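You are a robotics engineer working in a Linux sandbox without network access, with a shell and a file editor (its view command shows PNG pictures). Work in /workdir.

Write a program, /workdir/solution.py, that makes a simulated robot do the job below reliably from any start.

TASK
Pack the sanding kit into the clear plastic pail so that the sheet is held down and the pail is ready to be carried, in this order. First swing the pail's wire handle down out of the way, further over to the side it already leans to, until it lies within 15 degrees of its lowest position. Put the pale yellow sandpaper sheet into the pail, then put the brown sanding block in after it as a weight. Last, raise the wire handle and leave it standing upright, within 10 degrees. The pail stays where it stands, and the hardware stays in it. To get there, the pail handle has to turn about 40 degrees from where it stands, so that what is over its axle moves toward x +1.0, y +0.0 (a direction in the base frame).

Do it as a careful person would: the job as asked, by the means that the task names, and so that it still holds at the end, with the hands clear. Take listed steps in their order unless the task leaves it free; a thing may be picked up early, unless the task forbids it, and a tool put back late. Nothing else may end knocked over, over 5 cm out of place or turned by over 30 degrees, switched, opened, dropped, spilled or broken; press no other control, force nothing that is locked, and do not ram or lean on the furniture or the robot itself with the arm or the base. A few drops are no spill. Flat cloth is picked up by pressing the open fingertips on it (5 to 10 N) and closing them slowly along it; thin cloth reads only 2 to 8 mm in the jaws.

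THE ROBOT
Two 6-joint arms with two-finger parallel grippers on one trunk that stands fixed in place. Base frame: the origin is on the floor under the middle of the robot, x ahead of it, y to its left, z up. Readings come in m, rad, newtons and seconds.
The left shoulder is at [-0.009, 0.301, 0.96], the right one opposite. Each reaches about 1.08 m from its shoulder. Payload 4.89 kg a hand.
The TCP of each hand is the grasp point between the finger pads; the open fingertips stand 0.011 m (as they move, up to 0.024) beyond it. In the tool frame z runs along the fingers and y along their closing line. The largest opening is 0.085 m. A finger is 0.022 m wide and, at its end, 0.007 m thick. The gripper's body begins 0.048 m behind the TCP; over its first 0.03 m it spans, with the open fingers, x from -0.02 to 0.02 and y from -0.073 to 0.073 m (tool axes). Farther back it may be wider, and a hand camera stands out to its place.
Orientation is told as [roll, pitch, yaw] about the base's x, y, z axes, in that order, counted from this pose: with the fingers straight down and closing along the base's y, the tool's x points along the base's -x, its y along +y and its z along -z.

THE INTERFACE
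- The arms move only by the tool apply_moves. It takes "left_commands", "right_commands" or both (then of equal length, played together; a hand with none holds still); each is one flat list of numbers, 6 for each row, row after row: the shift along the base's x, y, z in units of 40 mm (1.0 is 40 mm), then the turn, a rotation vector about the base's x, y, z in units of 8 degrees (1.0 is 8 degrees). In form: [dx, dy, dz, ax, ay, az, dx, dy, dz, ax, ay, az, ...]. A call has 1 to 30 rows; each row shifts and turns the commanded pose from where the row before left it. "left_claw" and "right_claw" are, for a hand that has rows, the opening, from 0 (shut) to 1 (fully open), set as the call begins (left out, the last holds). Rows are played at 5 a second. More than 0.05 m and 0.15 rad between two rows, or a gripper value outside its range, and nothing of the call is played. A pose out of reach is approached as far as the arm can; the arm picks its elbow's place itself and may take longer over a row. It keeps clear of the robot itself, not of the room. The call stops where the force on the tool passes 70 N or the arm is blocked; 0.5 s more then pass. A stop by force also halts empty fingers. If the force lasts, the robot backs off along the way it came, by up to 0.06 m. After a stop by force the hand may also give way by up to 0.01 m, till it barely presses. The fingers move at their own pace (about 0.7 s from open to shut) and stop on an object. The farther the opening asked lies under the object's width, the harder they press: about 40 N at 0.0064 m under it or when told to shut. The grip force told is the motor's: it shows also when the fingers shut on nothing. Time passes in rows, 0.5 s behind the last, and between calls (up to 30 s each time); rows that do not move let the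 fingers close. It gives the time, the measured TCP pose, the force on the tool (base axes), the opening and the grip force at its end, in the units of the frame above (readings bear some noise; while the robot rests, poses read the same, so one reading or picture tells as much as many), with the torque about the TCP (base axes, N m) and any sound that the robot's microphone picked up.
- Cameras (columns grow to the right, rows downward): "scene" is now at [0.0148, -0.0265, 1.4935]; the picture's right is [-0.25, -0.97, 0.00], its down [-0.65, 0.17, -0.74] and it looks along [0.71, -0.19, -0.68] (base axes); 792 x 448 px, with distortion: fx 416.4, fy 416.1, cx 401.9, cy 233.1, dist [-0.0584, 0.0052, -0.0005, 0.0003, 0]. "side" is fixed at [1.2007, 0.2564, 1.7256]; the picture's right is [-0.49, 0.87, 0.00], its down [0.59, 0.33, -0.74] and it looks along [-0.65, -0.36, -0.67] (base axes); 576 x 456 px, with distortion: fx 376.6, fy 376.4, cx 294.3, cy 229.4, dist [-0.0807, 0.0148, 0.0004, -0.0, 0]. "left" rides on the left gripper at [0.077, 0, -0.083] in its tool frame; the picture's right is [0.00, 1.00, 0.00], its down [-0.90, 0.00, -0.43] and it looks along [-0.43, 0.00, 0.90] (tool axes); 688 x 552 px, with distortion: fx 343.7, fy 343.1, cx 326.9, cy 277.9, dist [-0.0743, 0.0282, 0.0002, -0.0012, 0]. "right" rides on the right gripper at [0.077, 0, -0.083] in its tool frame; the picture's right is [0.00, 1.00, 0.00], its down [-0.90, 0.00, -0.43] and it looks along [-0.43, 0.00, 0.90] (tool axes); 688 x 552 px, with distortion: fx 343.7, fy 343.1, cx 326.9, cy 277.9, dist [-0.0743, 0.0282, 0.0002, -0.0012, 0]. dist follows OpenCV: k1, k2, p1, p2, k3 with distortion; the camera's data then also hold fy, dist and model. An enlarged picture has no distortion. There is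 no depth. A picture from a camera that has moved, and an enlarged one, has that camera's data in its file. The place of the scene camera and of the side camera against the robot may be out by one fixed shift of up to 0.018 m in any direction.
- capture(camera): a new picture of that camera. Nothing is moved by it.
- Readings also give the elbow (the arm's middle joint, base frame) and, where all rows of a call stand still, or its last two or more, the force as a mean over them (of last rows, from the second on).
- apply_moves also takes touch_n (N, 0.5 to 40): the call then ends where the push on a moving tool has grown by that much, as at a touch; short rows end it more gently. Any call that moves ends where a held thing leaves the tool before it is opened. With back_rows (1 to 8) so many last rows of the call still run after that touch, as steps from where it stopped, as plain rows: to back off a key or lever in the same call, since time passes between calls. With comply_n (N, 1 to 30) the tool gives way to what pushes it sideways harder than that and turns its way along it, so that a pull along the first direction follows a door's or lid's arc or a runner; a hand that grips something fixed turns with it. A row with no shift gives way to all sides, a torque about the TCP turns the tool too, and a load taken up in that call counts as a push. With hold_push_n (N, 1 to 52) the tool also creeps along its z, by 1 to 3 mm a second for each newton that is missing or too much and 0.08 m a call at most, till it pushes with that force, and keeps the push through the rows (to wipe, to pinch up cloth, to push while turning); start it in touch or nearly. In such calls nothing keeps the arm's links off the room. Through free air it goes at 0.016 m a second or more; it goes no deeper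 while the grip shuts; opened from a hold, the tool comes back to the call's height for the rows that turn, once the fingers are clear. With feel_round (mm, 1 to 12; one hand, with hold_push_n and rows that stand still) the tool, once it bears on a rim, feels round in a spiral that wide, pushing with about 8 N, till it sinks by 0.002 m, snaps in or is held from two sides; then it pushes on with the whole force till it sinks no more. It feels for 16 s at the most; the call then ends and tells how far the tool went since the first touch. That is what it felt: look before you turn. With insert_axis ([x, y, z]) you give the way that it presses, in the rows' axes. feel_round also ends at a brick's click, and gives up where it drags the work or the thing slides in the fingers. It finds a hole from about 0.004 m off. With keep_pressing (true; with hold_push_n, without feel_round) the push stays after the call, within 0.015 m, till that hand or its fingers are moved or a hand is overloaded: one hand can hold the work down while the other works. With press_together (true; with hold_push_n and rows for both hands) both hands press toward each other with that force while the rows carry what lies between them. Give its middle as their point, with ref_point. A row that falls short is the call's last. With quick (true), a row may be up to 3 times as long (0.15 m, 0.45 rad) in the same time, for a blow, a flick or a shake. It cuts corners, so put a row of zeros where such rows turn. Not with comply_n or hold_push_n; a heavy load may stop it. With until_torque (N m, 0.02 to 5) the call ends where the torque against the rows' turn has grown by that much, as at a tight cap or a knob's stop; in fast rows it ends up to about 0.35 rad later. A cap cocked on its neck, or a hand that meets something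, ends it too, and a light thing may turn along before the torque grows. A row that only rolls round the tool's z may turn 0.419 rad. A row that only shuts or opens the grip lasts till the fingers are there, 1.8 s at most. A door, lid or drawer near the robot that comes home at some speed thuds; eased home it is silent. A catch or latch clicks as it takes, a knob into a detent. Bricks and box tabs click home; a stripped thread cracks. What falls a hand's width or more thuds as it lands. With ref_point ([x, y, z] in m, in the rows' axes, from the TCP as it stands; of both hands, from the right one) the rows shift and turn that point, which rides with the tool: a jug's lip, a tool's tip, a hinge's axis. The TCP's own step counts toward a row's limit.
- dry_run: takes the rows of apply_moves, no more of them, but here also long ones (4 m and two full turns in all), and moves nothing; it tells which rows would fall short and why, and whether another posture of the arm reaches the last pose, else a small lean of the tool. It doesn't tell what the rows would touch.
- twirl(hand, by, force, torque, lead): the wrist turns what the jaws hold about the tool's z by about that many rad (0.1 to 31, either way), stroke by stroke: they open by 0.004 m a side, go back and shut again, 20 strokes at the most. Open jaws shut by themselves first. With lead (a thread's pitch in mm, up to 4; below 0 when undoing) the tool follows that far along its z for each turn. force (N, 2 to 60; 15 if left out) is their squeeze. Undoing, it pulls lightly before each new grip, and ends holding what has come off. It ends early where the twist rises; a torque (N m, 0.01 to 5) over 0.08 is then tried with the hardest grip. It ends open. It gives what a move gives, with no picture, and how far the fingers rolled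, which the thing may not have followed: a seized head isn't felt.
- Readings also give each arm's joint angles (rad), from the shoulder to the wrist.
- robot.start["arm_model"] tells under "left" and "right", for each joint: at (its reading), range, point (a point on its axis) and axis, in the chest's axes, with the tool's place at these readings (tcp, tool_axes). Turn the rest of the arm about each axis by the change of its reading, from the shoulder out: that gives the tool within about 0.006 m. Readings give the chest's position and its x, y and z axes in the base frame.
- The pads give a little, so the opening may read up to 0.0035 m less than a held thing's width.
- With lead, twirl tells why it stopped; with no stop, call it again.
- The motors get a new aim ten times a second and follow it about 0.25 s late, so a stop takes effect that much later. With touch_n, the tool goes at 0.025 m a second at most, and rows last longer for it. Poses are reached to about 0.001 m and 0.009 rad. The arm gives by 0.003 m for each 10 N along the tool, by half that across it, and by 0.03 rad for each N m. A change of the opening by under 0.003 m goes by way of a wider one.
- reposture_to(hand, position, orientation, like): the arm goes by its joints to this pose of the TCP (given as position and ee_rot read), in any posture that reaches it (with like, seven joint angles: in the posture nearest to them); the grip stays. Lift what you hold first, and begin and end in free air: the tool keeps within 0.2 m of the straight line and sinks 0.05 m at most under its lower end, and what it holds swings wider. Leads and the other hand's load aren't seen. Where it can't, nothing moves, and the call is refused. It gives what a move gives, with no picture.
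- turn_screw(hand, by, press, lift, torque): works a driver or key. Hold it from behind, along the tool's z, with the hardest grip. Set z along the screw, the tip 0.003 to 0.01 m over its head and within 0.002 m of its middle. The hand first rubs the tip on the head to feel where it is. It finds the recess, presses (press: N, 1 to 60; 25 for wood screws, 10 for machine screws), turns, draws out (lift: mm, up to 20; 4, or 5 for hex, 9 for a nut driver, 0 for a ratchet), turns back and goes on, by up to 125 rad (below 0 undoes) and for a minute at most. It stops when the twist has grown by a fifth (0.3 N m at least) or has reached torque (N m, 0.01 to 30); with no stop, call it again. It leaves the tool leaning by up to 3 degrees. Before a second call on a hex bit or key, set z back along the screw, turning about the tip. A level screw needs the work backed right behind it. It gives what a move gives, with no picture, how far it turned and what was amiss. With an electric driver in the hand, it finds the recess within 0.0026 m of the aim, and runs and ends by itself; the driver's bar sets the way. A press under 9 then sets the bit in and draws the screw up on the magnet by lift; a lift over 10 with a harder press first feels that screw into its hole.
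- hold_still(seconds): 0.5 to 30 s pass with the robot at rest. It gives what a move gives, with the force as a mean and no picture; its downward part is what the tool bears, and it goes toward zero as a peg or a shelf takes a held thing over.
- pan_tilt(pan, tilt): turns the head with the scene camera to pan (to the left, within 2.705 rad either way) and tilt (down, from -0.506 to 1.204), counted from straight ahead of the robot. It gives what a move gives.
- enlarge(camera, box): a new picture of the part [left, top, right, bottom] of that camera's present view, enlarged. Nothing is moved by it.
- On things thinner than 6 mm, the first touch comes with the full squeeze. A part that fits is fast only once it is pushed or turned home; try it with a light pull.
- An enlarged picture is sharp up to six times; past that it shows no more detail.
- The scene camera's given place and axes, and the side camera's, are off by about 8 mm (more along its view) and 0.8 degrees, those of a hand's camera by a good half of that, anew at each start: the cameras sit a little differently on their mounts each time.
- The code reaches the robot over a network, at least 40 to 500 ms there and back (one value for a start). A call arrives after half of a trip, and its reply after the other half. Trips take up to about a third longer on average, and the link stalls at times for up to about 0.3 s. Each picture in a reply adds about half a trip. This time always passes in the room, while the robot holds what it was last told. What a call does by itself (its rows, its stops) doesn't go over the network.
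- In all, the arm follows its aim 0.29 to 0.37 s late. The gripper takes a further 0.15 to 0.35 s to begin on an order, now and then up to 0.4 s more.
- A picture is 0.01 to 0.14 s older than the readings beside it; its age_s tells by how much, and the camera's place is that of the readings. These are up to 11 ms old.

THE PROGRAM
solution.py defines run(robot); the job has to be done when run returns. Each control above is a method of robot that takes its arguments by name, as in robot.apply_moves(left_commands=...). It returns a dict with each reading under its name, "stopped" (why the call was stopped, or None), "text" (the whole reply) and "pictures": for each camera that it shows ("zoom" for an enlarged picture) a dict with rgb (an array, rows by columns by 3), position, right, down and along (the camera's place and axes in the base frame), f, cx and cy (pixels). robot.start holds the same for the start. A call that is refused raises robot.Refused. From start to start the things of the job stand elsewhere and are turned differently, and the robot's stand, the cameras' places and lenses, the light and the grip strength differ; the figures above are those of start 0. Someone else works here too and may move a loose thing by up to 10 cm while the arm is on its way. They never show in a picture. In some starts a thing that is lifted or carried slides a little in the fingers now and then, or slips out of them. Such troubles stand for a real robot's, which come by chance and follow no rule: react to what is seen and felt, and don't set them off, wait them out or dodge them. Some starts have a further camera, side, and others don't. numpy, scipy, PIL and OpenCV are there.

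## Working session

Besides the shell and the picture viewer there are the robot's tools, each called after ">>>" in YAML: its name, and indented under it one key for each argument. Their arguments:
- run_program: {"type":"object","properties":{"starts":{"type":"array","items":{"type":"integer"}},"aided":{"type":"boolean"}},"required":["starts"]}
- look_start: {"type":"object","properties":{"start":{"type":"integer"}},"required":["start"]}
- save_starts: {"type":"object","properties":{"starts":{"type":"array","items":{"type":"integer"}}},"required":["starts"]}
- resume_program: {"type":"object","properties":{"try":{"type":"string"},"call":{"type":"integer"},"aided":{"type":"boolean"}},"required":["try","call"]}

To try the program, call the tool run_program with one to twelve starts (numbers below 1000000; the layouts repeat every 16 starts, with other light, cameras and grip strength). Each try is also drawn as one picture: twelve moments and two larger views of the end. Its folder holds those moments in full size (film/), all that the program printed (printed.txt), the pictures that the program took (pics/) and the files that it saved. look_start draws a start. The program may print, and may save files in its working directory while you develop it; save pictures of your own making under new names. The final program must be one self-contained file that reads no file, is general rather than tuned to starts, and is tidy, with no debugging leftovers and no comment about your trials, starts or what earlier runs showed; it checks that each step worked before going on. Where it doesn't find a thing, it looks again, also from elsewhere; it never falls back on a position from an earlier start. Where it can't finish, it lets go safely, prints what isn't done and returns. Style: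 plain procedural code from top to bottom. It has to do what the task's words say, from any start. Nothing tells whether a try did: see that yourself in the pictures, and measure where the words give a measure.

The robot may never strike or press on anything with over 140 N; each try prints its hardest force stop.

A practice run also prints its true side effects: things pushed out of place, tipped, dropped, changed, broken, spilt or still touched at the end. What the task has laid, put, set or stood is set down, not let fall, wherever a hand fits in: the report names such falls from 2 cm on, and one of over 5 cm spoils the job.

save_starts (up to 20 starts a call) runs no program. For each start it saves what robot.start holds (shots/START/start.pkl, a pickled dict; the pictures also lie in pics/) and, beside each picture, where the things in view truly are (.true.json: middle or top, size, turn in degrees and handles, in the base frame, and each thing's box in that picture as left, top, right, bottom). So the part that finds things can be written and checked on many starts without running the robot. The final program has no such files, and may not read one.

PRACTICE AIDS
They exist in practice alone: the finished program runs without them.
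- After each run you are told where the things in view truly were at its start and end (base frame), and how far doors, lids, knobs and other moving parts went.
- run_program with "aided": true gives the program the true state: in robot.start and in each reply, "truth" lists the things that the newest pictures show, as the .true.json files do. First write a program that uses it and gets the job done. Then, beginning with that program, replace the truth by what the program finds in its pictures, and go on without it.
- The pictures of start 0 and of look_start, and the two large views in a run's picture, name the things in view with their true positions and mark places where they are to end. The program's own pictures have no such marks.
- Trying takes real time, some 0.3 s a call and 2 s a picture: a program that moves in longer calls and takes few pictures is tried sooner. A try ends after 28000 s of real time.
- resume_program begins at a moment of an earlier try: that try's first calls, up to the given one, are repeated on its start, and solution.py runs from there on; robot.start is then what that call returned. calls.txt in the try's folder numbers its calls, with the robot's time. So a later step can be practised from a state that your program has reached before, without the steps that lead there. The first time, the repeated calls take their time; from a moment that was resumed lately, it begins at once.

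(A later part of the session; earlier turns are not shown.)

>>> run_program:
  starts: [3,5,9,1,10,13]
  aided: true

```text
start 3: the program ran to its end; ended at 270 s after 139 calls; force stops 0; side effects: none; picture: runs/013_start3/film.png
truly, at the start (base frame, m): pail handle middle [0.592, -0.147, 1.203], turned to 35.0 degrees (shut -80.0, open 80.0); sandpaper sheet middle [0.89, 0.12, 0.9]; clear pail middle [0.52, -0.145, 1.012], turned 88.0 degrees; sanding block middle [0.735, 0.19, 0.915], turned -10.0 degrees; angle bracket middle [0.488, -0.204, 0.934], turned 110.0 degrees; coach bolt middle [0.466, -0.103, 0.916], turned 82.0 degrees
truly, at the end (base frame, m): pail handle middle [0.525, -0.145, 1.226], turned to -0.2 degrees (shut -80.0, open 80.0); sandpaper sheet middle [0.52, -0.132, 0.912]; clear pail middle [0.526, -0.145, 1.012], turned 88.0 degrees; sanding block middle [0.528, -0.129, 0.925], turned -93.0 degrees; impact driver direction switch middle [0.487, -0.685, 0.931], slid to 0.0 (shut -0.005, open 0.005); impact driver chuck middle [0.545, -0.674, 0.93], turned to 0.0 degrees (shut 0.0, open 360.0); impact driver middle [0.468, -0.706, 0.933], turned -22.0 degrees; impact driver trigger middle [0.495, -0.71, 0.932], slid to -0.0 (shut 0.0, open 0.008); water pump pliers middle [0.524, -0.524, 0.908], turned 170.0 degrees; number 2 battery pack middle [0.425, -0.435, 0.925], turned 95.0 degrees; number 1 battery pack middle [0.6, -0.435, 0.925], turned 172.0 degrees
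truly, parts that move: pail handle turns from -80 (shut) to 80 (open) degrees: 35 at the start, -0.2 to 80 on the way, -0.2 at the end; tape measure lock slides from 0 (shut) to 10 (open) mm: 0 at the start, 0 to 0 on the way, 0 at the end; tape measure hook slides from 0 (shut) to 1000 (open) mm: -0 at the start, -0 to -0 on the way, -0 at the end; impact driver direction switch slides from -5 (shut) to 5 (open) mm: 0 at the start, 0 to 0 on the way, 0 at the end; impact driver chuck turns from 0 (shut) to 360 (open) degrees: 0 at the start, 0 to 0 on the way, 0 at the end; impact driver trigger slides from 0 (shut) to 8 (open) mm: -0 at the start, -0 to -0 on the way, -0 at the end
Looking again: dev drop.
The kit is packed and the handle stands upright.

start 5: the program ran to its end; ended at 274 s after 136 calls; force stops 0; side effects: none; picture: runs/013_start5/film.png
truly, at the start (base frame, m): pail handle middle [0.592, -0.197, 1.203], turned to 35.0 degrees (shut -80.0, open 80.0); sandpaper sheet middle [0.89, 0.07, 0.9]; clear pail middle [0.52, -0.195, 1.012], turned 88.0 degrees; sanding block middle [0.617, 0.167, 0.915], turned 78.0 degrees
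truly, at the end (base frame, m): pail handle middle [0.526, -0.197, 1.226], turned to -0.9 degrees (shut -80.0, open 80.0); sandpaper sheet middle [0.531, -0.18, 0.912]; clear pail middle [0.528, -0.197, 1.012], turned 88.0 degrees; sanding block middle [0.54, -0.176, 0.928], turned 89.0 degrees; number 2 battery pack middle [0.425, -0.485, 0.925], turned 95.0 degrees; water pump pliers middle [0.524, -0.574, 0.908], turned 170.0 degrees; number 1 battery pack middle [0.6, -0.485, 0.925], turned 172.0 degrees; impact driver direction switch middle [0.487, -0.735, 0.931], slid to 0.0 (shut -0.005, open 0.005); impact driver chuck middle [0.545, -0.724, 0.93], turned to 0.0 degrees (shut 0.0, open 360.0); impact driver middle [0.468, -0.756, 0.933], turned -22.0 degrees; impact driver trigger middle [0.495, -0.76, 0.932], slid to -0.0 (shut 0.0, open 0.008); number 3 battery pack middle [0.52, -0.395, 0.925], turned -170.0 degrees
truly, parts that move: pail handle turns from -80 (shut) to 80 (open) degrees: 35 at the start, -1.1 to 80 on the way, -0.9 at the end; tape measure lock slides from 0 (shut) to 10 (open) mm: 0 at the start, 0 to 0 on the way, 0 at the end; tape measure hook slides from 0 (shut) to 1000 (open) mm: -0 at the start, -0 to -0 on the way, -0 at the end; impact driver direction switch slides from -5 (shut) to 5 (open) mm: 0 at the start, 0 to 0 on the way, 0 at the end; impact driver chuck turns from 0 (shut) to 360 (open) degrees: 0 at the start, 0 to 0 on the way, 0 at the end; impact driver trigger slides from 0 (shut) to 8 (open) mm: -0 at the start, -0 to -0 on the way, -0 at the end
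Looking again: dev drop.
The kit is packed and the handle stands upright.

start 9: the program ran to its end; ended at 360 s after 155 calls; force stops 0; side effects: none; picture: runs/013_start9/film.png
truly, at the start (base frame, m): pail handle middle [0.592, -0.147, 1.203], turned to 35.0 degrees (shut -80.0, open 80.0); sandpaper sheet middle [0.89, 0.12, 0.9]; clear pail middle [0.52, -0.145, 1.012], turned 88.0 degrees; sanding block middle [0.543, 0.169, 0.915], turned -14.0 degrees
truly, at the end (base frame, m): pail handle middle [0.526, -0.145, 1.226], turned to -0.2 degrees (shut -80.0, open 80.0); sandpaper sheet middle [0.523, -0.129, 0.91]; clear pail middle [0.527, -0.145, 1.012], turned 88.0 degrees; sanding block middle [0.579, -0.123, 0.928], turned 82.0 degrees; impact driver direction switch middle [0.487, -0.685, 0.931], slid to 0.0 (shut -0.005, open 0.005); impact driver chuck middle [0.545, -0.674, 0.93], turned to 0.0 degrees (shut 0.0, open 360.0); impact driver middle [0.468, -0.706, 0.933], turned -22.0 degrees; impact driver trigger middle [0.495, -0.71, 0.932], slid to -0.0 (shut 0.0, open 0.008); water pump pliers middle [0.524, -0.524, 0.908], turned 170.0 degrees; number 2 battery pack middle [0.425, -0.435, 0.925], turned 95.0 degrees; number 1 battery pack middle [0.6, -0.435, 0.925], turned 172.0 degrees
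truly, parts that move: pail handle turns from -80 (shut) to 80 (open) degrees: 35 at the start, -0.2 to 80 on the way, -0.2 at the end; tape measure lock slides from 0 (shut) to 10 (open) mm: 0 at the start, 0 to 0 on the way, 0 at the end; tape measure hook slides from 0 (shut) to 1000 (open) mm: -0 at the start, -0 to -0 on the way, -0 at the end; impact driver direction switch slides from -5 (shut) to 5 (open) mm: 0 at the start, 0 to 0 on the way, 0 at the end; impact driver chuck turns from 0 (shut) to 360 (open) degrees: 0 at the start, 0 to 0 on the way, 0 at the end; impact driver trigger slides from 0 (shut) to 8 (open) mm: -0 at the start, -0 to -0 on the way, -0 at the end; cordless drill chuck turns from 0 (shut) to 360 (open) degrees: 0 at the start, 0 to 0 on the way, 0 at the end
Looking again: dev drop.
Looking again: the left hand has no room to grip.
Looking again: the left hand has no room to grip.
The kit is packed and the handle stands upright.

start 1: the program ran to its end; ended at 190 s after 94 calls; force stops 0; side effects: sanding block was dropped, not set down; sanding block was let fall 31 cm into its place; picture: runs/013_start1/film.png
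truly, at the start (base frame, m): pail handle middle [0.642, -0.247, 1.203], turned to 35.0 degrees (shut -80.0, open 80.0); sandpaper sheet middle [0.94, 0.02, 0.9]; clear pail middle [0.57, -0.245, 1.012], turned 88.0 degrees; sanding block middle [0.625, 0.109, 0.915], turned -72.0 degrees
truly, at the end (base frame, m): pail handle middle [0.579, -0.244, 1.226], turned to 1.0 degrees (shut -80.0, open 80.0); sandpaper sheet middle [0.57, -0.229, 0.911]; clear pail middle [0.576, -0.244, 1.012], turned 89.0 degrees; sanding block middle [0.596, -0.209, 0.932], turned 90.0 degrees; number 2 battery pack middle [0.475, -0.535, 0.925], turned 95.0 degrees; number 3 battery pack middle [0.57, -0.445, 0.925], turned -170.0 degrees; water pump pliers middle [0.574, -0.624, 0.908], turned 170.0 degrees; number 1 battery pack middle [0.65, -0.535, 0.925], turned 172.0 degrees; impact driver direction switch middle [0.537, -0.785, 0.931], slid to 0.0 (shut -0.005, open 0.005)
truly, parts that move: pail handle turns from -80 (shut) to 80 (open) degrees: 35 at the start, 1 to 80 on the way, 1 at the end; tape measure lock slides from 0 (shut) to 10 (open) mm: 0 at the start, 0 to 0 on the way, 0 at the end; tape measure hook slides from 0 (shut) to 1000 (open) mm: -0 at the start, -0 to -0 on the way, -0 at the end; impact driver direction switch slides from -5 (shut) to 5 (open) mm: 0 at the start, 0 to 0 on the way, 0 at the end
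Looking again: dev drop.
The kit is packed and the handle stands upright.

start 10: the program ran to its end; ended at 185 s after 93 calls; force stops 0; side effects: sanding block was dropped, not set down; sanding block was let fall 31 cm into its place; picture: runs/013_start10/film.png
truly, at the start (base frame, m): pail handle middle [0.592, -0.147, 1.203], turned to 35.0 degrees (shut -80.0, open 80.0); sandpaper sheet middle [0.89, 0.12, 0.9]; clear pail middle [0.52, -0.145, 1.012], turned 88.0 degrees; sanding block middle [0.399, 0.229, 0.915], turned -157.0 degrees; angle bracket middle [0.488, -0.204, 0.934], turned 110.0 degrees
truly, at the end (base frame, m): pail handle middle [0.525, -0.147, 1.226], turned to -0.2 degrees (shut -80.0, open 80.0); sandpaper sheet middle [0.525, -0.13, 0.913]; clear pail middle [0.526, -0.147, 1.012], turned 88.0 degrees; sanding block middle [0.499, -0.098, 0.928], turned 85.0 degrees; impact driver direction switch middle [0.487, -0.685, 0.931], slid to 0.0 (shut -0.005, open 0.005); impact driver chuck middle [0.545, -0.674, 0.93], turned to 0.0 degrees (shut 0.0, open 360.0); impact driver middle [0.468, -0.706, 0.933], turned -22.0 degrees; impact driver trigger middle [0.495, -0.71, 0.932], slid to -0.0 (shut 0.0, open 0.008); water pump pliers middle [0.524, -0.524, 0.908], turned 170.0 degrees; number 2 battery pack middle [0.425, -0.435, 0.925], turned 95.0 degrees; number 1 battery pack middle [0.6, -0.435, 0.925], turned 172.0 degrees
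truly, parts that move: pail handle turns from -80 (shut) to 80 (open) degrees: 35 at the start, -0.3 to 80 on the way, -0.2 at the end; tape measure lock slides from 0 (shut) to 10 (open) mm: 0 at the start, 0 to 0 on the way, 0 at the end; tape measure hook slides from 0 (shut) to 1000 (open) mm: -0 at the start, -0 to -0 on the way, -0 at the end; impact driver direction switch slides from -5 (shut) to 5 (open) mm: 0 at the start, 0 to 0 on the way, 0 at the end; impact driver chuck turns from 0 (shut) to 360 (open) degrees: 0 at the start, 0 to 0 on the way, 0 at the end; impact driver trigger slides from 0 (shut) to 8 (open) mm: -0 at the start, -0 to -0 on the way, -0 at the end; cordless drill chuck turns from 0 (shut) to 360 (open) degrees: 0 at the start, 0 to 0 on the way, 0 at the end
Looking again: dev drop.
The kit is packed and the handle stands upright.

start 13: the program ran to its end; ended at 257 s after 129 calls; force stops 0; side effects: none; picture: runs/013_start13/film.png
truly, at the start (base frame, m): pail handle middle [0.592, -0.197, 1.203], turned to 35.0 degrees (shut -80.0, open 80.0); sandpaper sheet middle [0.89, 0.07, 0.9]; clear pail middle [0.52, -0.195, 1.012], turned 88.0 degrees; sanding block middle [0.444, 0.131, 0.915], turned 110.0 degrees; angle bracket middle [0.488, -0.254, 0.934], turned 110.0 degrees; number 2 battery pack middle [0.425, -0.485, 0.925], turned 95.0 degrees
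truly, at the end (base frame, m): pail handle middle [0.526, -0.196, 1.226], turned to 1.5 degrees (shut -80.0, open 80.0); sandpaper sheet middle [0.527, -0.183, 0.913]; clear pail middle [0.523, -0.196, 1.012], turned 88.0 degrees; sanding block middle [0.48, -0.169, 0.93], turned 98.0 degrees; number 2 battery pack middle [0.425, -0.485, 0.925], turned 95.0 degrees; water pump pliers middle [0.524, -0.574, 0.908], turned 170.0 degrees; number 1 battery pack middle [0.6, -0.485, 0.925], turned 172.0 degrees; impact driver direction switch middle [0.486, -0.736, 0.931], slid to 0.0 (shut -0.005, open 0.005); impact driver chuck middle [0.545, -0.724, 0.93], turned to 0.0 degrees (shut 0.0, open 360.0); impact driver middle [0.468, -0.756, 0.933], turned -22.0 degrees; impact driver trigger middle [0.495, -0.76, 0.932], slid to -0.0 (shut 0.0, open 0.008); number 3 battery pack middle [0.52, -0.395, 0.925], turned -170.0 degrees
truly, parts that move: pail handle turns from -80 (shut) to 80 (open) degrees: 35 at the start, 1.5 to 80 on the way, 1.5 at the end; tape measure lock slides from 0 (shut) to 10 (open) mm: 0 at the start, 0 to 0 on the way, 0 at the end; tape measure hook slides from 0 (shut) to 1000 (open) mm: -0 at the start, -0 to -0 on the way, -0 at the end; impact driver direction switch slides from -5 (shut) to 5 (open) mm: 0 at the start, 0 to 0 on the way, 0 at the end; impact driver chuck turns from 0 (shut) to 360 (open) degrees: 0 at the start, 0 to 0 on the way, 0 at the end; impact driver trigger slides from 0 (shut) to 8 (open) mm: -0 at the start, -0 to -0 on the way, -0 at the end
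Looking again: dev drop.
The kit is packed and the handle stands upright.
```

```bash
cd /workdir && ls && cat mk.sh && wc -l src/* && cat src/a_head.py src/b_motion.py src/c_camera.py
```

```text
dev
m.png
m_scene0.png
m_scene1.png
mk.sh
pics
runs
shots
show_truth.py
solution.py
src
src_011
src_012
start0
#!/bin/sh
cd /workdir
cat src/a_head.py src/b_motion.py src/c_camera.py src/d_find.py src/e_task.py "$@" > solution.py
python -c "import ast;ast.parse(open('solution.py').read())"
   44 src/a_head.py
  151 src/b_motion.py
  108 src/c_camera.py
  208 src/d_find.py
  373 src/e_task.py
  884 total
"""Pack the sanding kit into the pail: handle down, sheet in, block on it, handle up.

Lengths are in m and angles in degrees. A pose is [x, y, z, roll, pitch, yaw]; a hand's
camera sits on the side opposite to its yaw, and a positive pitch points the fingers that way.
"""
import itertools

import cv2
import numpy as np
from scipy.optimize import least_squares
from scipy.spatial.transform import Rotation

# The pail. Heights count from the bench; half sizes are along and across the handle's axle.
RIM, FLOOR, RIM_HEIGHT = np.array([0.124, 0.1065]), np.array([0.102, 0.085]), 0.2235
AXLE_HEIGHT, HANDLE_RADIUS, HANDLE_LOWEST = 0.200, 0.147, 80.0
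SLEEVE_LENGTH, SLEEVE_WIDTH = 0.082, 0.012
OVER_RIM, OVER_HANDLE, FEEL_FROM = 0.36, 0.42, 0.16

# The block's size, points on its edges in half sizes, and the mixes of log red, green and blue
# that tell the sheet and the block from the bench.
BLOCK = np.array([0.11, 0.062, 0.03])
BLOCK_EDGES = np.array([np.roll([along, first, second], axis) for axis, count in enumerate((7, 4, 2))
                        for first in (-1, 1) for second in (-1, 1) for along in np.linspace(-1, 1, count + 2)[1:-1]])
YELLOWNESS, BROWNNESS = np.float32([-2.3, 3.3, -1.0]), np.float32([1.0, -1.3, 0.3])

# The robot. The hand's outline is in tool axes: fingertips, knuckles, camera, box and wrist.
SIDE = {"left": 1, "right": -1}
FULL_OPENING = 0.085
ARM_SPAN, ARM_OFFSET, WRIST_LINK, TOOL_LENGTH = 0.809, 0.127, 0.100, 0.242
WRIST_TURN = 165.0
HAND_OUTLINE = np.array([[x, side * y, z] for side in (-1, 1) for x, y, z in (
    (-0.011, 0.052, 0.01), (0.011, 0.052, 0.01), (-0.02, 0.073, -0.05), (0.02, 0.073, -0.05),
    (0.098, 0.025, -0.076), (0.098, 0.025, -0.112), (-0.055, 0.03, -0.11),
    (-0.045, 0.045, -0.19), (0.045, 0.045, -0.19))])
FINGERS_DOWN = np.diag([-1.0, 1.0, -1.0])
UP = np.array([0.0, 0.0, 1.0])

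LOOKOUT_SHIFTS = ((0.0, 0.0), (0.14, -0.02), (-0.08, 0.1))
ATTEMPTS = 8
state = {}


class Trouble(Exception):
    """A step did not go as planned."""


# ---------------------------------------------------------------- poses and reach

def heading(angle):
    return np.array([np.cos(np.radians(angle)), np.sin(np.radians(angle)), 0.0])


def bearing(vector):
    return np.degrees(np.arctan2(vector[1], vector[0]))


def wrap(angle, period=360.0):
    return (angle + period / 2) % period - period / 2


def apart(first, second):
    """The distance between two points as seen from above."""
    return np.hypot(first[0] - second[0], first[1] - second[1])


def at_height(point, height):
    """The point that lies so high above the bench, over or under the given one."""
    return np.array([point[0], point[1], state["bench"] + height])


def pose_at_height(pose, height):
    return np.r_[at_height(pose, height), pose[3:]]


def tool_axes(pose):
    return Rotation.from_euler("xyz", pose[3:], degrees=True).as_matrix() @ FINGERS_DOWN


def backed_off(pose, distance):
    return np.r_[pose[:3] - distance * tool_axes(pose)[:, 2], pose[3:]]


def tip_length(opening):
    """How far the fingertips stand beyond the TCP at this opening."""
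    return 0.024 - 0.013 * (max(opening, 0) / FULL_OPENING) ** 2.3


def arm_bearing(hand, point):
    """The direction in which the arm lies when its wrist is over the point."""
    out = np.asarray(point[:2]) - state["shoulder"][hand][:2]
    return bearing(out) + SIDE[hand] * np.degrees(np.arcsin(min(1.0, ARM_OFFSET / np.linalg.norm(out))))


def wrist_yaw(hand, point, yaw):
    """The same yaw, counted from the middle of the wrist's range."""
    middle = arm_bearing(hand, point)
    return middle + wrap(yaw - middle)


def in_reach(hand, pose):
    fingers = tool_axes(pose)[:, 2]
    wrist = pose[:3] - TOOL_LENGTH * fingers
    direction = arm_bearing(hand, wrist)
    link = np.cross(fingers, heading(direction + 90))
    forearm_end = wrist - WRIST_LINK * link / np.linalg.norm(link)
    span = np.sum((forearm_end - state["shoulder"][hand]) ** 2) - ARM_OFFSET ** 2
    return span <= ARM_SPAN ** 2 and abs(wrap(pose[5] - direction)) <= WRIST_TURN


def reaching(hand, pose, back=0.0):
    """The pose, backed off from its point and leaning outward no more than the arm's length asks for."""
    yaw = wrist_yaw(hand, pose, pose[5])
    out = heading(bearing(pose[:3] - state["shoulder"][hand]) - yaw)
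    for lean in range(60):
        leaning = backed_off(np.r_[pose[:3], pose[3] + lean * out[1], pose[4] - lean * out[0], yaw], back)
        if in_reach(hand, leaning):
            return leaning
    raise Trouble("a place is out of the %s arm's reach" % hand)


def raised(hand, pose, height):
    """The pose drawn back along its fingers to this height over the bench."""
    return reaching(hand, pose, (state["bench"] + height - pose[2]) / max(-tool_axes(pose)[2, 2], 0.7))


# ---------------------------------------------------------------- moving

def pose_of(hand):
    point = np.array(state["reading"][hand + "_position"], float)
    roll, pitch, yaw = np.degrees(state["reading"][hand + "_ee_rot"])
    return np.r_[point, roll, pitch, wrist_yaw(hand, point, yaw)]


def opening_of(hand):
    return state["reading"][hand + "_opening"]


def rows_through(hand, poses, step):
    """The rows that lead the hand through the poses, leaning on the way where its reach asks for it."""
    way, rows = [pose_of(hand)], []
    for end in poses:
        count = int(max(np.linalg.norm(end[:3] - way[-1][:3]) / step, np.abs(end[3:] - way[-1][3:]).sum() / 8)) + 1
        way += [reaching(hand, pose) for pose in np.linspace(way[-1], end, count + 1)[1:-1]] + [end]
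    for before, after in zip(way, way[1:]):
        turn = Rotation.from_matrix(tool_axes(after) @ tool_axes(before).T).as_rotvec(degrees=True)
        parts = int(np.linalg.norm(turn) / 8.4) + 1
        rows += [np.r_[(after[:3] - before[:3]) / 0.04, turn / 8] / parts] * parts
    return rows


def play(robot, rows, opening=None, **options):
    """Play each hand's rows together; tell why they were stopped, if they were."""
    count = max(len(own) for own in rows.values())
    for first in range(0, count, 30):
        call = dict(options)
        for hand, own in rows.items():
            padded = own + [np.zeros(6)] * (count - len(own))
            call[hand + "_commands"] = np.ravel(padded[first:first + 30]).tolist()
            if opening is not None:
                call[hand + "_claw"] = float(np.clip(opening / FULL_OPENING, 0, 1))
        try:
            state["reading"] = robot.apply_moves(**call)
        except robot.Refused as refusal:
            raise Trouble("a move was refused: %s" % refusal)
        if state["reading"]["stopped"]:
            return state["reading"]["stopped"]
    return None


def move(robot, hand, *poses, step=0.04, opening=None, within=0.006):
    """Go through the poses in free air and make sure that the hand arrives."""
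    for way in (poses, poses[-1:]):
        stopped = play(robot, {hand: rows_through(hand, way, step)}, opening)
        miss = np.linalg.norm(pose_of(hand)[:3] - poses[-1][:3])
        if stopped or miss > 0.02:
            raise Trouble("the %s hand did not arrive: %s" % (hand, stopped or "it fell short"))
        if miss < within:
            return


def feel(robot, hand, pose, force):
    """Go slowly toward the pose, till the tool meets that force."""
    play(robot, {hand: rows_through(hand, [pose], 0.005)}, touch_n=force)


def set_opening(robot, hand, opening, **options):
    play(robot, {hand: [np.zeros(6)] * 2}, opening, **options)
    return opening_of(hand)


def park(robot, hand):
    """Lift the hand over the height of the handle and draw it aside."""
    aside = at_height(state["shoulder"][hand] + [0.43, 0.15 * SIDE[hand], 0], OVER_HANDLE)
    if apart(pose_of(hand), aside) > 0.02:
        move(robot, hand, reaching(hand, pose_at_height(pose_of(hand), OVER_HANDLE)), np.r_[aside, 0, 0, 0])

# ---------------------------------------------------------------- cameras

def camera_axes(picture):
    return np.c_[picture["right"], picture["down"], picture["along"]]


def project(picture, points):
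    """Pixel columns and rows of the points; far outside the picture for points not in view."""
    local = (points - picture["position"]) @ camera_axes(picture)
    x, y = np.moveaxis(local[..., :2] / np.maximum(local[..., 2:], 1e-3), -1, 0)
    k1, k2, p1, p2, k3 = picture["dist"]
    r2 = np.minimum(x * x + y * y, 2.5)
    gain = 1 + r2 * (k1 + r2 * (k2 + r2 * k3))
    column = picture["cx"] + picture["f"] * (x * gain + 2 * p1 * x * y + p2 * (r2 + 2 * x * x))
    row = picture["cy"] + picture["fy"] * (y * gain + 2 * p2 * x * y + p1 * (r2 + 2 * y * y))
    return np.where(r2 < 2.5, column, -1e3).astype(np.float32), np.where(r2 < 2.5, row, -1e3).astype(np.float32)


def sight_lines(picture, pixels):
    """Unit directions, in the camera's axes, of these pixels."""
    matrix = np.array([[picture["f"], 0, picture["cx"]], [0, picture["fy"], picture["cy"]], [0, 0, 1.0]])
    flat = cv2.undistortPoints(np.asarray(pixels, float).reshape(-1, 1, 2), matrix, np.asarray(picture["dist"], float))
    lines = np.c_[flat.reshape(-1, 2), np.ones(len(flat))]
    return lines / np.linalg.norm(lines, axis=1, keepdims=True)


def free_of_fingers(picture, pose, opening):
    """The pixels of a hand's picture that its own gripper does not cover."""
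    height, width = picture["rgb"].shape[:2]
    pixels = np.stack(np.meshgrid(np.arange(0, width, 4), np.arange(0, height, 4)), -1)
    axes = tool_axes(pose)
    lines = sight_lines(picture, pixels) @ camera_axes(picture).T @ axes
    eye = (picture["position"] - pose[:3]) @ axes
    covered = np.zeros(len(lines), bool)
    for face in np.linspace(-0.013, 0.013, 7):
        hit = eye + lines * ((face - eye[0]) / np.minimum(lines[:, :1], -1e-3))
        beside, ahead = np.abs(hit[:, 1]) - opening / 2, hit[:, 2] - tip_length(opening)
        covered |= (ahead < 0.003) & (beside > -0.003) & (beside < 0.016 - 1.5 * ahead) | (hit[:, 2] < -0.04)
    free = (~covered).reshape(pixels.shape[:2]).astype(np.uint8)
    return cv2.resize(free, (width, height), interpolation=cv2.INTER_NEAREST)


def remounted(picture, mount):
    """The picture's data with its camera turned and shifted on its mount."""
    axes = camera_axes(picture)
    turned = axes @ Rotation.from_rotvec(mount[:3]).as_matrix()
    return dict(picture, position=picture["position"] + axes @ mount[3:],
                right=turned[:, 0], down=turned[:, 1], along=turned[:, 2])


def look(robot, hand):
    """A new picture from a hand's camera, corrected for the way it sits on its mount."""
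    picture = remounted(robot.capture(camera=hand)["pictures"][hand], state["mount"][hand])
    return dict(picture, free=free_of_fingers(picture, pose_of(hand), opening_of(hand)))


def matched_features(pictures):
    """For each pair of pictures, the sight lines to the features that both show."""
    sift = cv2.SIFT_create(1500, contrastThreshold=0.012, enable_precise_upscale=True)
    features = {}
    for index, picture in enumerate(pictures):
        points, looks = sift.detectAndCompute(cv2.cvtColor(picture["rgb"], cv2.COLOR_RGB2GRAY), picture["free"])
        if len(points) >= 10:
            features[index] = sight_lines(picture, [p.pt for p in points]), np.sqrt(looks / looks.sum(1, keepdims=True))
    if len(features) < 2:
        raise Trouble("a hand's camera shows too little")
    pairs = []
    for i, j in itertools.combinations(features, 2):
        nearest = cv2.BFMatcher().knnMatch(features[i][1], features[j][1], k=2)
        clear = [best for best, second in nearest if best.distance < 0.75 * second.distance]
        pairs.append((i, j, features[i][0][[m.queryIdx for m in clear]], features[j][0][[m.trainIdx for m in clear]]))
    return pairs


def crossings(pictures, pairs, mount):
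    """By how many pixels the matched sight lines miss each other, and where they cross."""
    pictures = [remounted(picture, mount) for picture in pictures]
    misses, points = [], []
    for i, j, first, second in pairs:
        first, second = first @ camera_axes(pictures[i]).T, second @ camera_axes(pictures[j]).T
        base = pictures[j]["position"] - pictures[i]["position"]
        normal, plane_1, plane_2 = np.cross(first, second), np.cross(base, first), np.cross(base, second)
        misses.append(normal @ base * pictures[i]["f"] / np.sqrt((plane_1 ** 2 + plane_2 ** 2).sum(1)))
        depth = (plane_2 * normal).sum(1) / (normal ** 2).sum(1)
        points.append(pictures[i]["position"] + depth[:, None] * first)
    return np.concatenate(misses), np.concatenate(points)


def calibrate(pictures):
    """The mount that makes one camera's pictures agree, and the points that they show."""
    pairs = matched_features(pictures)
    mount, spread = np.zeros(6), np.array([0.008] * 3 + [0.005] * 3)
    for gate in (15.0, 4.0, 1.5):
        kept = np.abs(crossings(pictures, pairs, mount)[0]) < gate
        mount = least_squares(lambda m: np.r_[crossings(pictures, pairs, m)[0][kept], 0.4 * m / spread],
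                              mount, x_scale=spread, loss="soft_l1", f_scale=gate / 4).x
    misses, points = crossings(pictures, pairs, mount)
    return mount, points[np.abs(misses) < 0.7]


def bench_height(points):
    """The height of the level, over the floor, on which the points spread widest, or None."""
    def cells(height):
        return len(np.unique(np.round(points[np.abs(points[:, 2] - height) < 0.003, :2] / 0.03), axis=0))
    height = max(np.arange(0.5, 1.1, 0.002), key=cells)
    return np.median(points[np.abs(points[:, 2] - height) < 0.005, 2]) if cells(height) >= 8 else None
```

```bash
cd /workdir && cat src/e_task.py
```

```text
# ---------------------------------------------------------------- looking around

def look_around(robot, shift=(0.0, 0.0)):
    """Pictures of the bench from four places with each hand; the shift is forward and outward."""
    pictures = {hand: [] for hand in SIDE}
    for x, y, pitch, yaw in ((0.45, 0.20, -15, 0), (0.56, 0.28, 18, 0), (0.55, 0.32, -5, -60), (0.56, 0.16, 15, 60)):
        rows = {}
        for hand, side in SIDE.items():
            place = state["chest"] + [x + shift[0], side * (y + shift[1]), 0.385]
            rows[hand] = rows_through(hand, [reaching(hand, np.r_[place, 0, pitch, side * yaw])], 0.04)
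        stopped = play(robot, rows, FULL_OPENING)
        if stopped:
            raise Trouble("looking around was stopped: %s" % stopped)
        for hand in SIDE:
            pictures[hand].append(look(robot, hand))
    return pictures


def survey(robot):
    """Look around, find how the hands' cameras sit and how high the bench is, and give the pictures."""
    pictures = {hand: [look(robot, hand)] for hand in SIDE}
    for shift in LOOKOUT_SHIFTS:
        for hand, new in look_around(robot, shift).items():
            pictures[hand] += new
        mounts, points = zip(*[calibrate(pictures[hand]) for hand in SIDE])
        state["bench"] = bench_height(np.concatenate(points))
        if state["bench"] is not None and min(map(len, points)) > 60:
            state["mount"] = dict(zip(SIDE, mounts))
            return [remounted(picture, state["mount"][hand]) for hand in SIDE for picture in pictures[hand]]
    raise Trouble("the bench was not made out")


def search(robot, name, find, pictures):
    """What the finder makes of these pictures or, failing that, of new ones from other places."""
    thing = find(pictures, state["middle"], 0.5)
    for shift in LOOKOUT_SHIFTS:
        if thing is None:
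            for hand in SIDE:
                park(robot, hand)
            thing = find(sum(look_around(robot, shift).values(), []), state["middle"], 0.5)
    if thing is None:
        raise Trouble("the %s was not found" % name)
    return thing


def take_hand(robot, hand):
    """Give this hand the room to work by drawing the other one aside."""
    park(robot, "left" if hand == "right" else "right")
    state["hand"] = hand
    return hand


# ---------------------------------------------------------------- the pail and its handle

def in_pail_axes(pail, points):
    return (points - pail["centre"]) @ np.c_[heading(pail["axle"]), heading(pail["axle"] - 90), UP]


def in_pail(pail, point):
    return bool(np.all(np.abs(in_pail_axes(pail, point)[:2]) < FLOOR))


def clearance(pail, pose):
    """The room between a hand that comes down to this pose and the pail, with its handle down."""
    local = in_pail_axes(pail, pose[:3] + HAND_OUTLINE @ tool_axes(pose).T)
    local = local[local[:, 2] < RIM_HEIGHT + 0.015]
    if in_pail(pail, pose[:3]):
        return np.min(FLOOR + (RIM - FLOOR) * local[:, 2:] / RIM_HEIGHT - np.abs(local[:, :2]), initial=1.0)
    beyond = np.c_[np.abs(local[:, 0]) - RIM[0] - 0.008, -local[:, 1] - RIM[1], local[:, 1] - HANDLE_RADIUS - 0.006]
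    return np.min(beyond.max(1), initial=1.0)


def axle_yaw(hand, pail):
    """The yaw at which the hand lies along the pail's axle, its camera toward the other arm."""
    wanted = arm_bearing(hand, pail["centre"]) + 105 * SIDE[hand]
    return wanted + wrap(pail["axle"] - wanted, 180)


def over_handle(hand, pail, aside):
    yaw = axle_yaw(hand, pail)
    point = at_height(pail["centre"], OVER_HANDLE) + 0.03 * heading(yaw) + aside * heading(pail["axle"] - 90)
    return reaching(hand, np.r_[point, 0, 15, yaw])


def inspect_pail(robot, hand, pail):
    """Measure the pail's place and its handle's angle from two places over it; give the pictures."""
    for places in ((0.05, -0.07), (-0.03, 0.09), (0.02, -0.1)):
        pictures = []
        for aside in sorted(places, key=lambda aside: apart(over_handle(hand, pail, aside), pose_of(hand))):
            move(robot, hand, over_handle(hand, pail, aside), opening=None if holds(hand) else FULL_OPENING)
            pictures.append(look(robot, hand))
        seen = see_pail(pictures, pail)
        if seen["score"] > 0.3:
            pail.update(seen, angle=see_handle(pictures, seen))
            if pail["angle"] is not None:
                return pictures
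    raise Trouble("the pail's handle was not made out")


def handle_arc(hand, pail, goal):
    """The poses in which the hand holds the sleeve and turns with it about the axle, up to the goal."""
    yaw = axle_yaw(hand, pail)
    roll_out = np.cos(np.radians(yaw - pail["axle"]))
    for slant in sorted(range(0, 76, 5), key=lambda slant: abs(slant - 50)):
        arc = [backed_off(np.r_[sleeve_at(pail, angle), roll_out * (angle - slant), 0, yaw], 0.009)
               for angle in np.linspace(pail["angle"], goal, int(abs(goal - pail["angle"]) / 4) + 2)]
        if all(in_reach(hand, pose) and in_reach(hand, backed_off(pose, 0.04)) for pose in arc):
            return arc
    raise Trouble("the handle's arc is out of reach")


def turn_handle(robot, hand, pail, pictures, goal):
    """Take the sleeve lightly, turn it to the goal and draw the fingers off it."""
    move(robot, hand, backed_off(handle_arc(hand, pail, goal)[0], 0.04), opening=0.03)
    angle = see_handle(pictures + [look(robot, hand)], pail)
    if angle is not None and abs(angle - pail["angle"]) < 8:
        pail["angle"] = angle
        arc = handle_arc(hand, pail, goal)
        move(robot, hand, arc[0], step=0.01, within=0.002)
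        if set_opening(robot, hand, SLEEVE_WIDTH - 0.0035) > SLEEVE_WIDTH - 0.002:
            play(robot, {hand: rows_through(hand, arc[1:], 0.04)})
        set_opening(robot, hand, 0.03)
    move(robot, hand, backed_off(pose_of(hand), 0.045), step=0.015)


def swing_handle(robot, pail, goal, slack):
    """Bring the handle to the goal, which counts toward the side that it first leaned to."""
    hand = take_hand(robot, min(SIDE, key=lambda hand: apart(state["shoulder"][hand], pail["centre"])))
    for _ in range(ATTEMPTS):
        first_look = "angle" not in pail
        pictures = inspect_pail(robot, hand, pail)
        if first_look and pail["angle"] < 0:
            pail.update(axle=pail["axle"] + 180, angle=-pail["angle"])
        if abs(pail["angle"] - goal) <= slack:
            return
        turn_handle(robot, hand, pail, pictures, goal)
    raise Trouble("the handle does not stay at %.0f degrees" % goal)


# ---------------------------------------------------------------- picking up

def best_grip(hand, pail, point, aims, rolls):
    """The pose at the point, nearest to one of the aims, that the arm reaches with the hand clear of the pail."""
    options = []
    for (*angles, penalty), roll, pitch in itertools.product(aims, rolls, range(-50, 51, 2)):
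        pose = np.r_[point, angles[0] + roll, angles[1] + pitch, wrist_yaw(hand, point, angles[2])]
        options.append((penalty + abs(pitch) + 2 * abs(roll) + 0.08 * abs(pose[5] - axle_yaw(hand, pail)), pose))
    for _, pose in sorted(options, key=lambda option: option[0]):
        reached = in_reach(hand, pose) and in_reach(hand, backed_off(pose, 0.016) + np.r_[0.015 * UP, 0, 0, 0])
        if reached and min(clearance(pail, backed_off(pose, back)) for back in np.arange(0, 0.3, 0.04)) > 0.006:
            return pose
    raise Trouble("the %s hand has no room to grip" % hand)


def sheet_grip(hand, pail, sheet):
    """A pose on the sheet's middle, best with the fingers closing across its width."""
    aims = [(0, 0, sheet["yaw"] + 90 * quarter, 15 * (quarter % 2)) for quarter in range(4)]
    return best_grip(hand, pail, sheet["centre"], aims, [0])


def block_sides(block):
    """Which of the block's axes lies along the hand, between its fingers and upright."""
    return ((2, 1, 0), (0, 2, 1), (0, 1, 2))[np.abs(block["axes"][2]).argmax()]


def block_grip(hand, pail, block):
    """A pose just under the block's uppermost face, best square to it."""
    _, across, upright = block_sides(block)
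    down = -np.sign(block["axes"][2, upright]) * block["axes"][:, upright]
    tools = [np.c_[np.cross(closing, down), closing, down] for closing in np.outer((-1, 1), block["axes"][:, across])]
    aims = [(*Rotation.from_matrix(tool @ FINGERS_DOWN).as_euler("xyz", degrees=True), 0) for tool in tools]
    return best_grip(hand, pail, block["centre"] - (BLOCK[upright] / 2 - 0.007) * down, aims, range(-30, 31, 5))


def close_in(robot, hand, pail, thing, find, shows, grip_for, near, opening):
    """Measure the thing from three sides and come down to it, till a close look finds it where the hand aims."""
    for _ in range(4):
        pictures, yaw = [], bearing(thing["centre"] - state["shoulder"][hand])
        for roll, pitch in ((18 * SIDE[hand], 8), (0, -14), (-18 * SIDE[hand], 8)):
            move(robot, hand, raised(hand, np.r_[thing["centre"], roll, pitch, yaw], OVER_RIM), opening=FULL_OPENING)
            pictures.append(look(robot, hand))
        seen = find(pictures, thing["centre"], 0.24)
        if seen:
            thing, grip = seen, grip_for(hand, pail, seen)
            move(robot, hand, raised(hand, grip, OVER_RIM), reaching(hand, grip, near), opening=opening)
            if shows(look(robot, hand), thing):
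                return thing, grip
            move(robot, hand, raised(hand, grip, OVER_RIM))
    raise Trouble("a closer look does not show the thing")


def holds(hand):
    """Whether the hand still has what it took."""
    held = state["held"].get(hand)
    return held is not None and held["least"] < opening_of(hand) < held["most"]


def carry(robot, hand, *poses, step):
    """Move with a load, and make sure that it comes along."""
    move(robot, hand, *poses, step=step, within=0.004)
    if not holds(hand):
        raise Trouble("the load is not in the fingers")


def pick_sheet(robot, hand, pail, sheet):
    """Press the parted fingertips on the sheet's middle, close them slowly along it and lift it."""
    for span in np.minimum([0.048, 0.06, 0.07], sheet["width"] - 0.01):
        sheet, grip = close_in(robot, hand, pail, sheet, find_sheet, shows_sheet, sheet_grip, 0.055, span)
        touch = backed_off(grip, 0.016)
        move(robot, hand, touch + np.r_[0.015 * UP, 0, 0, 0], step=0.015)
        feel(robot, hand, touch - np.r_[0.008 * UP, 0, 0, 0], 4)
        for opening in np.r_[np.arange(span - 0.012, 0.006, -0.012), 0]:
            set_opening(robot, hand, opening, hold_push_n=7)
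        if set_opening(robot, hand, 0) > 0.009:
            raise Trouble("the fingers closed on something thicker than the sheet")
        state["held"][hand] = dict(grip=touch, least=0.0007, most=0.009, release=0.055, lowest=0.042, touch=3)
        move(robot, hand, reaching(hand, touch, 0.055), step=0.02)
        if holds(hand):
            return
        move(robot, hand, raised(hand, touch, OVER_RIM))
    raise Trouble("the sheet did not come up with the fingers")


def pick_block(robot, hand, pail, block):
    """Take the block across its width, as near to its middle as the fingers find room, and lift it."""
    block, middle = close_in(robot, hand, pail, block, find_block, shows_block, block_grip, 0.04, FULL_OPENING)
    length, width, tall = BLOCK[list(block_sides(block))]
    for along, spare in itertools.product((0, 0.25, -0.25), (0.023, 0.01)):
        grip = middle + np.r_[along * length * block["axes"][:, block_sides(block)[0]], 0, 0, 0]
        move(robot, hand, reaching(hand, grip, 0.04), step=0.015, opening=width + spare, within=0.002)
        feel(robot, hand, grip, 5)
        if pose_of(hand)[2] < grip[2] + 0.012:
            set_opening(robot, hand, width - 0.012)
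            state["held"][hand] = dict(grip=grip, least=width - 0.008, most=width + 0.012, release=width + 0.014,
                                       lowest=tall - 0.008, touch=5)
            return carry(robot, hand, reaching(hand, grip, 0.055), step=0.02)
        move(robot, hand, reaching(hand, grip, 0.04), step=0.015)
    raise Trouble("the fingers find no room beside the block")


# ---------------------------------------------------------------- putting in

def shaft(hand, pail, spot, heights):
    """Poses over a spot, counted from the pail's middle, as near to it as the walls allow."""
    yaw = axle_yaw(hand, pail)
    axes = np.c_[heading(yaw), heading(yaw + 90)]
    point = pail["centre"] + axes @ np.clip(spot @ axes, [0.018, -0.008], [0.028, 0.008])
    return [reaching(hand, np.r_[at_height(point, height), 0, np.interp(height, [0.22, OVER_RIM], [0, 15]), yaw])
            for height in heights]


def put_in(robot, hand, pail, spot):
    """Carry the load over the rim, set it down on the spot, and give two pictures of the inside."""
    held, here = state["held"][hand], pose_of(hand)
    clear = raised(hand, held["grip"], OVER_RIM)
    if apart(here, pail["centre"]) > 0.29:
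        beside = at_height(pail["centre"], OVER_RIM - 0.02) + 0.29 * heading(bearing(here[:3] - pail["centre"]))
        clear = reaching(hand, np.r_[beside, 0, 0, (here[5] + axle_yaw(hand, pail)) / 2])
    carry(robot, hand, clear, *shaft(hand, pail, spot, [OVER_RIM]), step=0.035)
    if not shows_pail(look(robot, hand), pail):
        inspect_pail(robot, hand, pail)
        carry(robot, hand, *shaft(hand, pail, spot, [OVER_RIM]), step=0.035)
    carry(robot, hand, *shaft(hand, pail, spot, [0.28, 0.22, FEEL_FROM]), step=0.025)
    feel(robot, hand, *shaft(hand, pail, spot, [held["lowest"]]), held["touch"])
    if not holds(hand) or pose_of(hand)[2] > state["bench"] + held["lowest"] + 0.055:
        raise Trouble("it did not come all the way down in the fingers")
    set_opening(robot, hand, held["release"])
    del state["held"][hand]
    pictures = []
    for heights in ([0.1, 0.22, 0.26], [OVER_RIM]):
        move(robot, hand, *shaft(hand, pail, spot, heights), step=0.025)
        pictures.append(look(robot, hand))
    return pictures


def put_back(robot, hand):
    """Lower the load to where it was taken from."""
    grip = state["held"][hand]["grip"]
    if apart(pose_of(hand), grip) > 0.06:
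        carry(robot, hand, reaching(hand, pose_at_height(pose_of(hand), OVER_RIM)), step=0.025)
        carry(robot, hand, raised(hand, grip, OVER_RIM), raised(hand, grip, FEEL_FROM), step=0.035)
    feel(robot, hand, grip, 4)


def let_go(robot, hand):
    """Put back what the hand still holds, part its fingers and lift it clear."""
    try:
        if holds(hand):
            put_back(robot, hand)
    except Trouble:
        if holds(hand):
            raise
    state["held"].pop(hand, None)
    set_opening(robot, hand, min(opening_of(hand) + 0.014, FULL_OPENING))
    if pose_of(hand)[2] < state["bench"] + 0.3:
        move(robot, hand, raised(hand, pose_of(hand), OVER_RIM), step=0.025)


def hand_for(pail, thing):
    """The hand on whose side of the pail the thing lies; inside the pail, the one that worked last."""
    if in_pail(pail, thing["centre"]):
        return state["hand"]
    aside = wrap(bearing(thing["centre"] - state["chest"]) - bearing(pail["centre"] - state["chest"]))
    return "left" if aside > 0 else "right"


def transfer(robot, pail, thing, pick, spot):
    """Try to set the thing down on the spot in the pail, and give pictures that show the inside."""
    hand = take_hand(robot, hand_for(pail, thing))
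    try:
        pick(robot, hand, pail, thing)
        return put_in(robot, hand, pail, spot)
    except Trouble as trouble:
        print("Looking again: %s." % trouble)
        let_go(robot, hand)
        move(robot, hand, reaching(hand, pose_at_height(pose_of(hand), OVER_HANDLE)))
        return inspect_pail(robot, hand, pail)


def pack_sheet(robot, pail, pictures):
    """Get the sheet into the pail, and give its place there, counted from the pail's middle."""
    for _ in range(ATTEMPTS):
        sheet = search(robot, "sheet", find_sheet, pictures)
        if in_pail(pail, sheet["centre"]):
            return sheet["centre"] - pail["centre"]
        pictures = transfer(robot, pail, sheet, pick_sheet, np.zeros(3))
    raise Trouble("the sheet could not be put in")


def pack_block(robot, pail, pictures, spot):
    """Get the block onto the sheet's middle or, where the fingers cannot get at it in the pail, onto its edge."""
    tries_inside = 0
    for _ in range(ATTEMPTS):
        block = search(robot, "block", find_block, pictures)
        inside, off = in_pail(pail, block["centre"]), apart(block["centre"], pail["centre"] + spot)
        if inside and off < (0.04 if tries_inside < 2 else 0.075):
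            return
        tries_inside += inside
        pictures = transfer(robot, pail, block, pick_block, spot)
    raise Trouble("the block could not be put on the sheet")


# ---------------------------------------------------------------- the job

def run(robot):
    chest = np.array(robot.start["chest position"], float)
    state.update(reading=robot.start, chest=chest, middle=chest + [0.68, 0, 0], bench=None, held={},
                 shoulder={hand: chest + robot.start["arm_model"][hand]["point"][0] for hand in SIDE},
                 mount={hand: np.zeros(6) for hand in SIDE})
    to_do = ["swing the handle down", "put the sheet in", "put the block on it", "raise the handle"]
    try:
        pictures = survey(robot)
        pail = search(robot, "pail", find_pail, pictures)
        swing_handle(robot, pail, HANDLE_LOWEST - 2, 8)
        to_do.pop(0)
        spot = pack_sheet(robot, pail, pictures)
        to_do.pop(0)
        pack_block(robot, pail, pictures, spot)
        to_do.pop(0)
        swing_handle(robot, pail, 0, 5)
        to_do.pop(0)
    except Trouble as trouble:
        print("Stopping: %s." % trouble)
    for hand in SIDE if state["bench"] is not None else ():
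        try:
            if to_do:
                let_go(robot, hand)
            park(robot, hand)
        except Trouble as trouble:
            print("The %s hand is not drawn clear: %s." % (hand, trouble))
    print("Not done: %s." % "; ".join(to_do) if to_do else "The kit is packed and the handle stands upright.")
```

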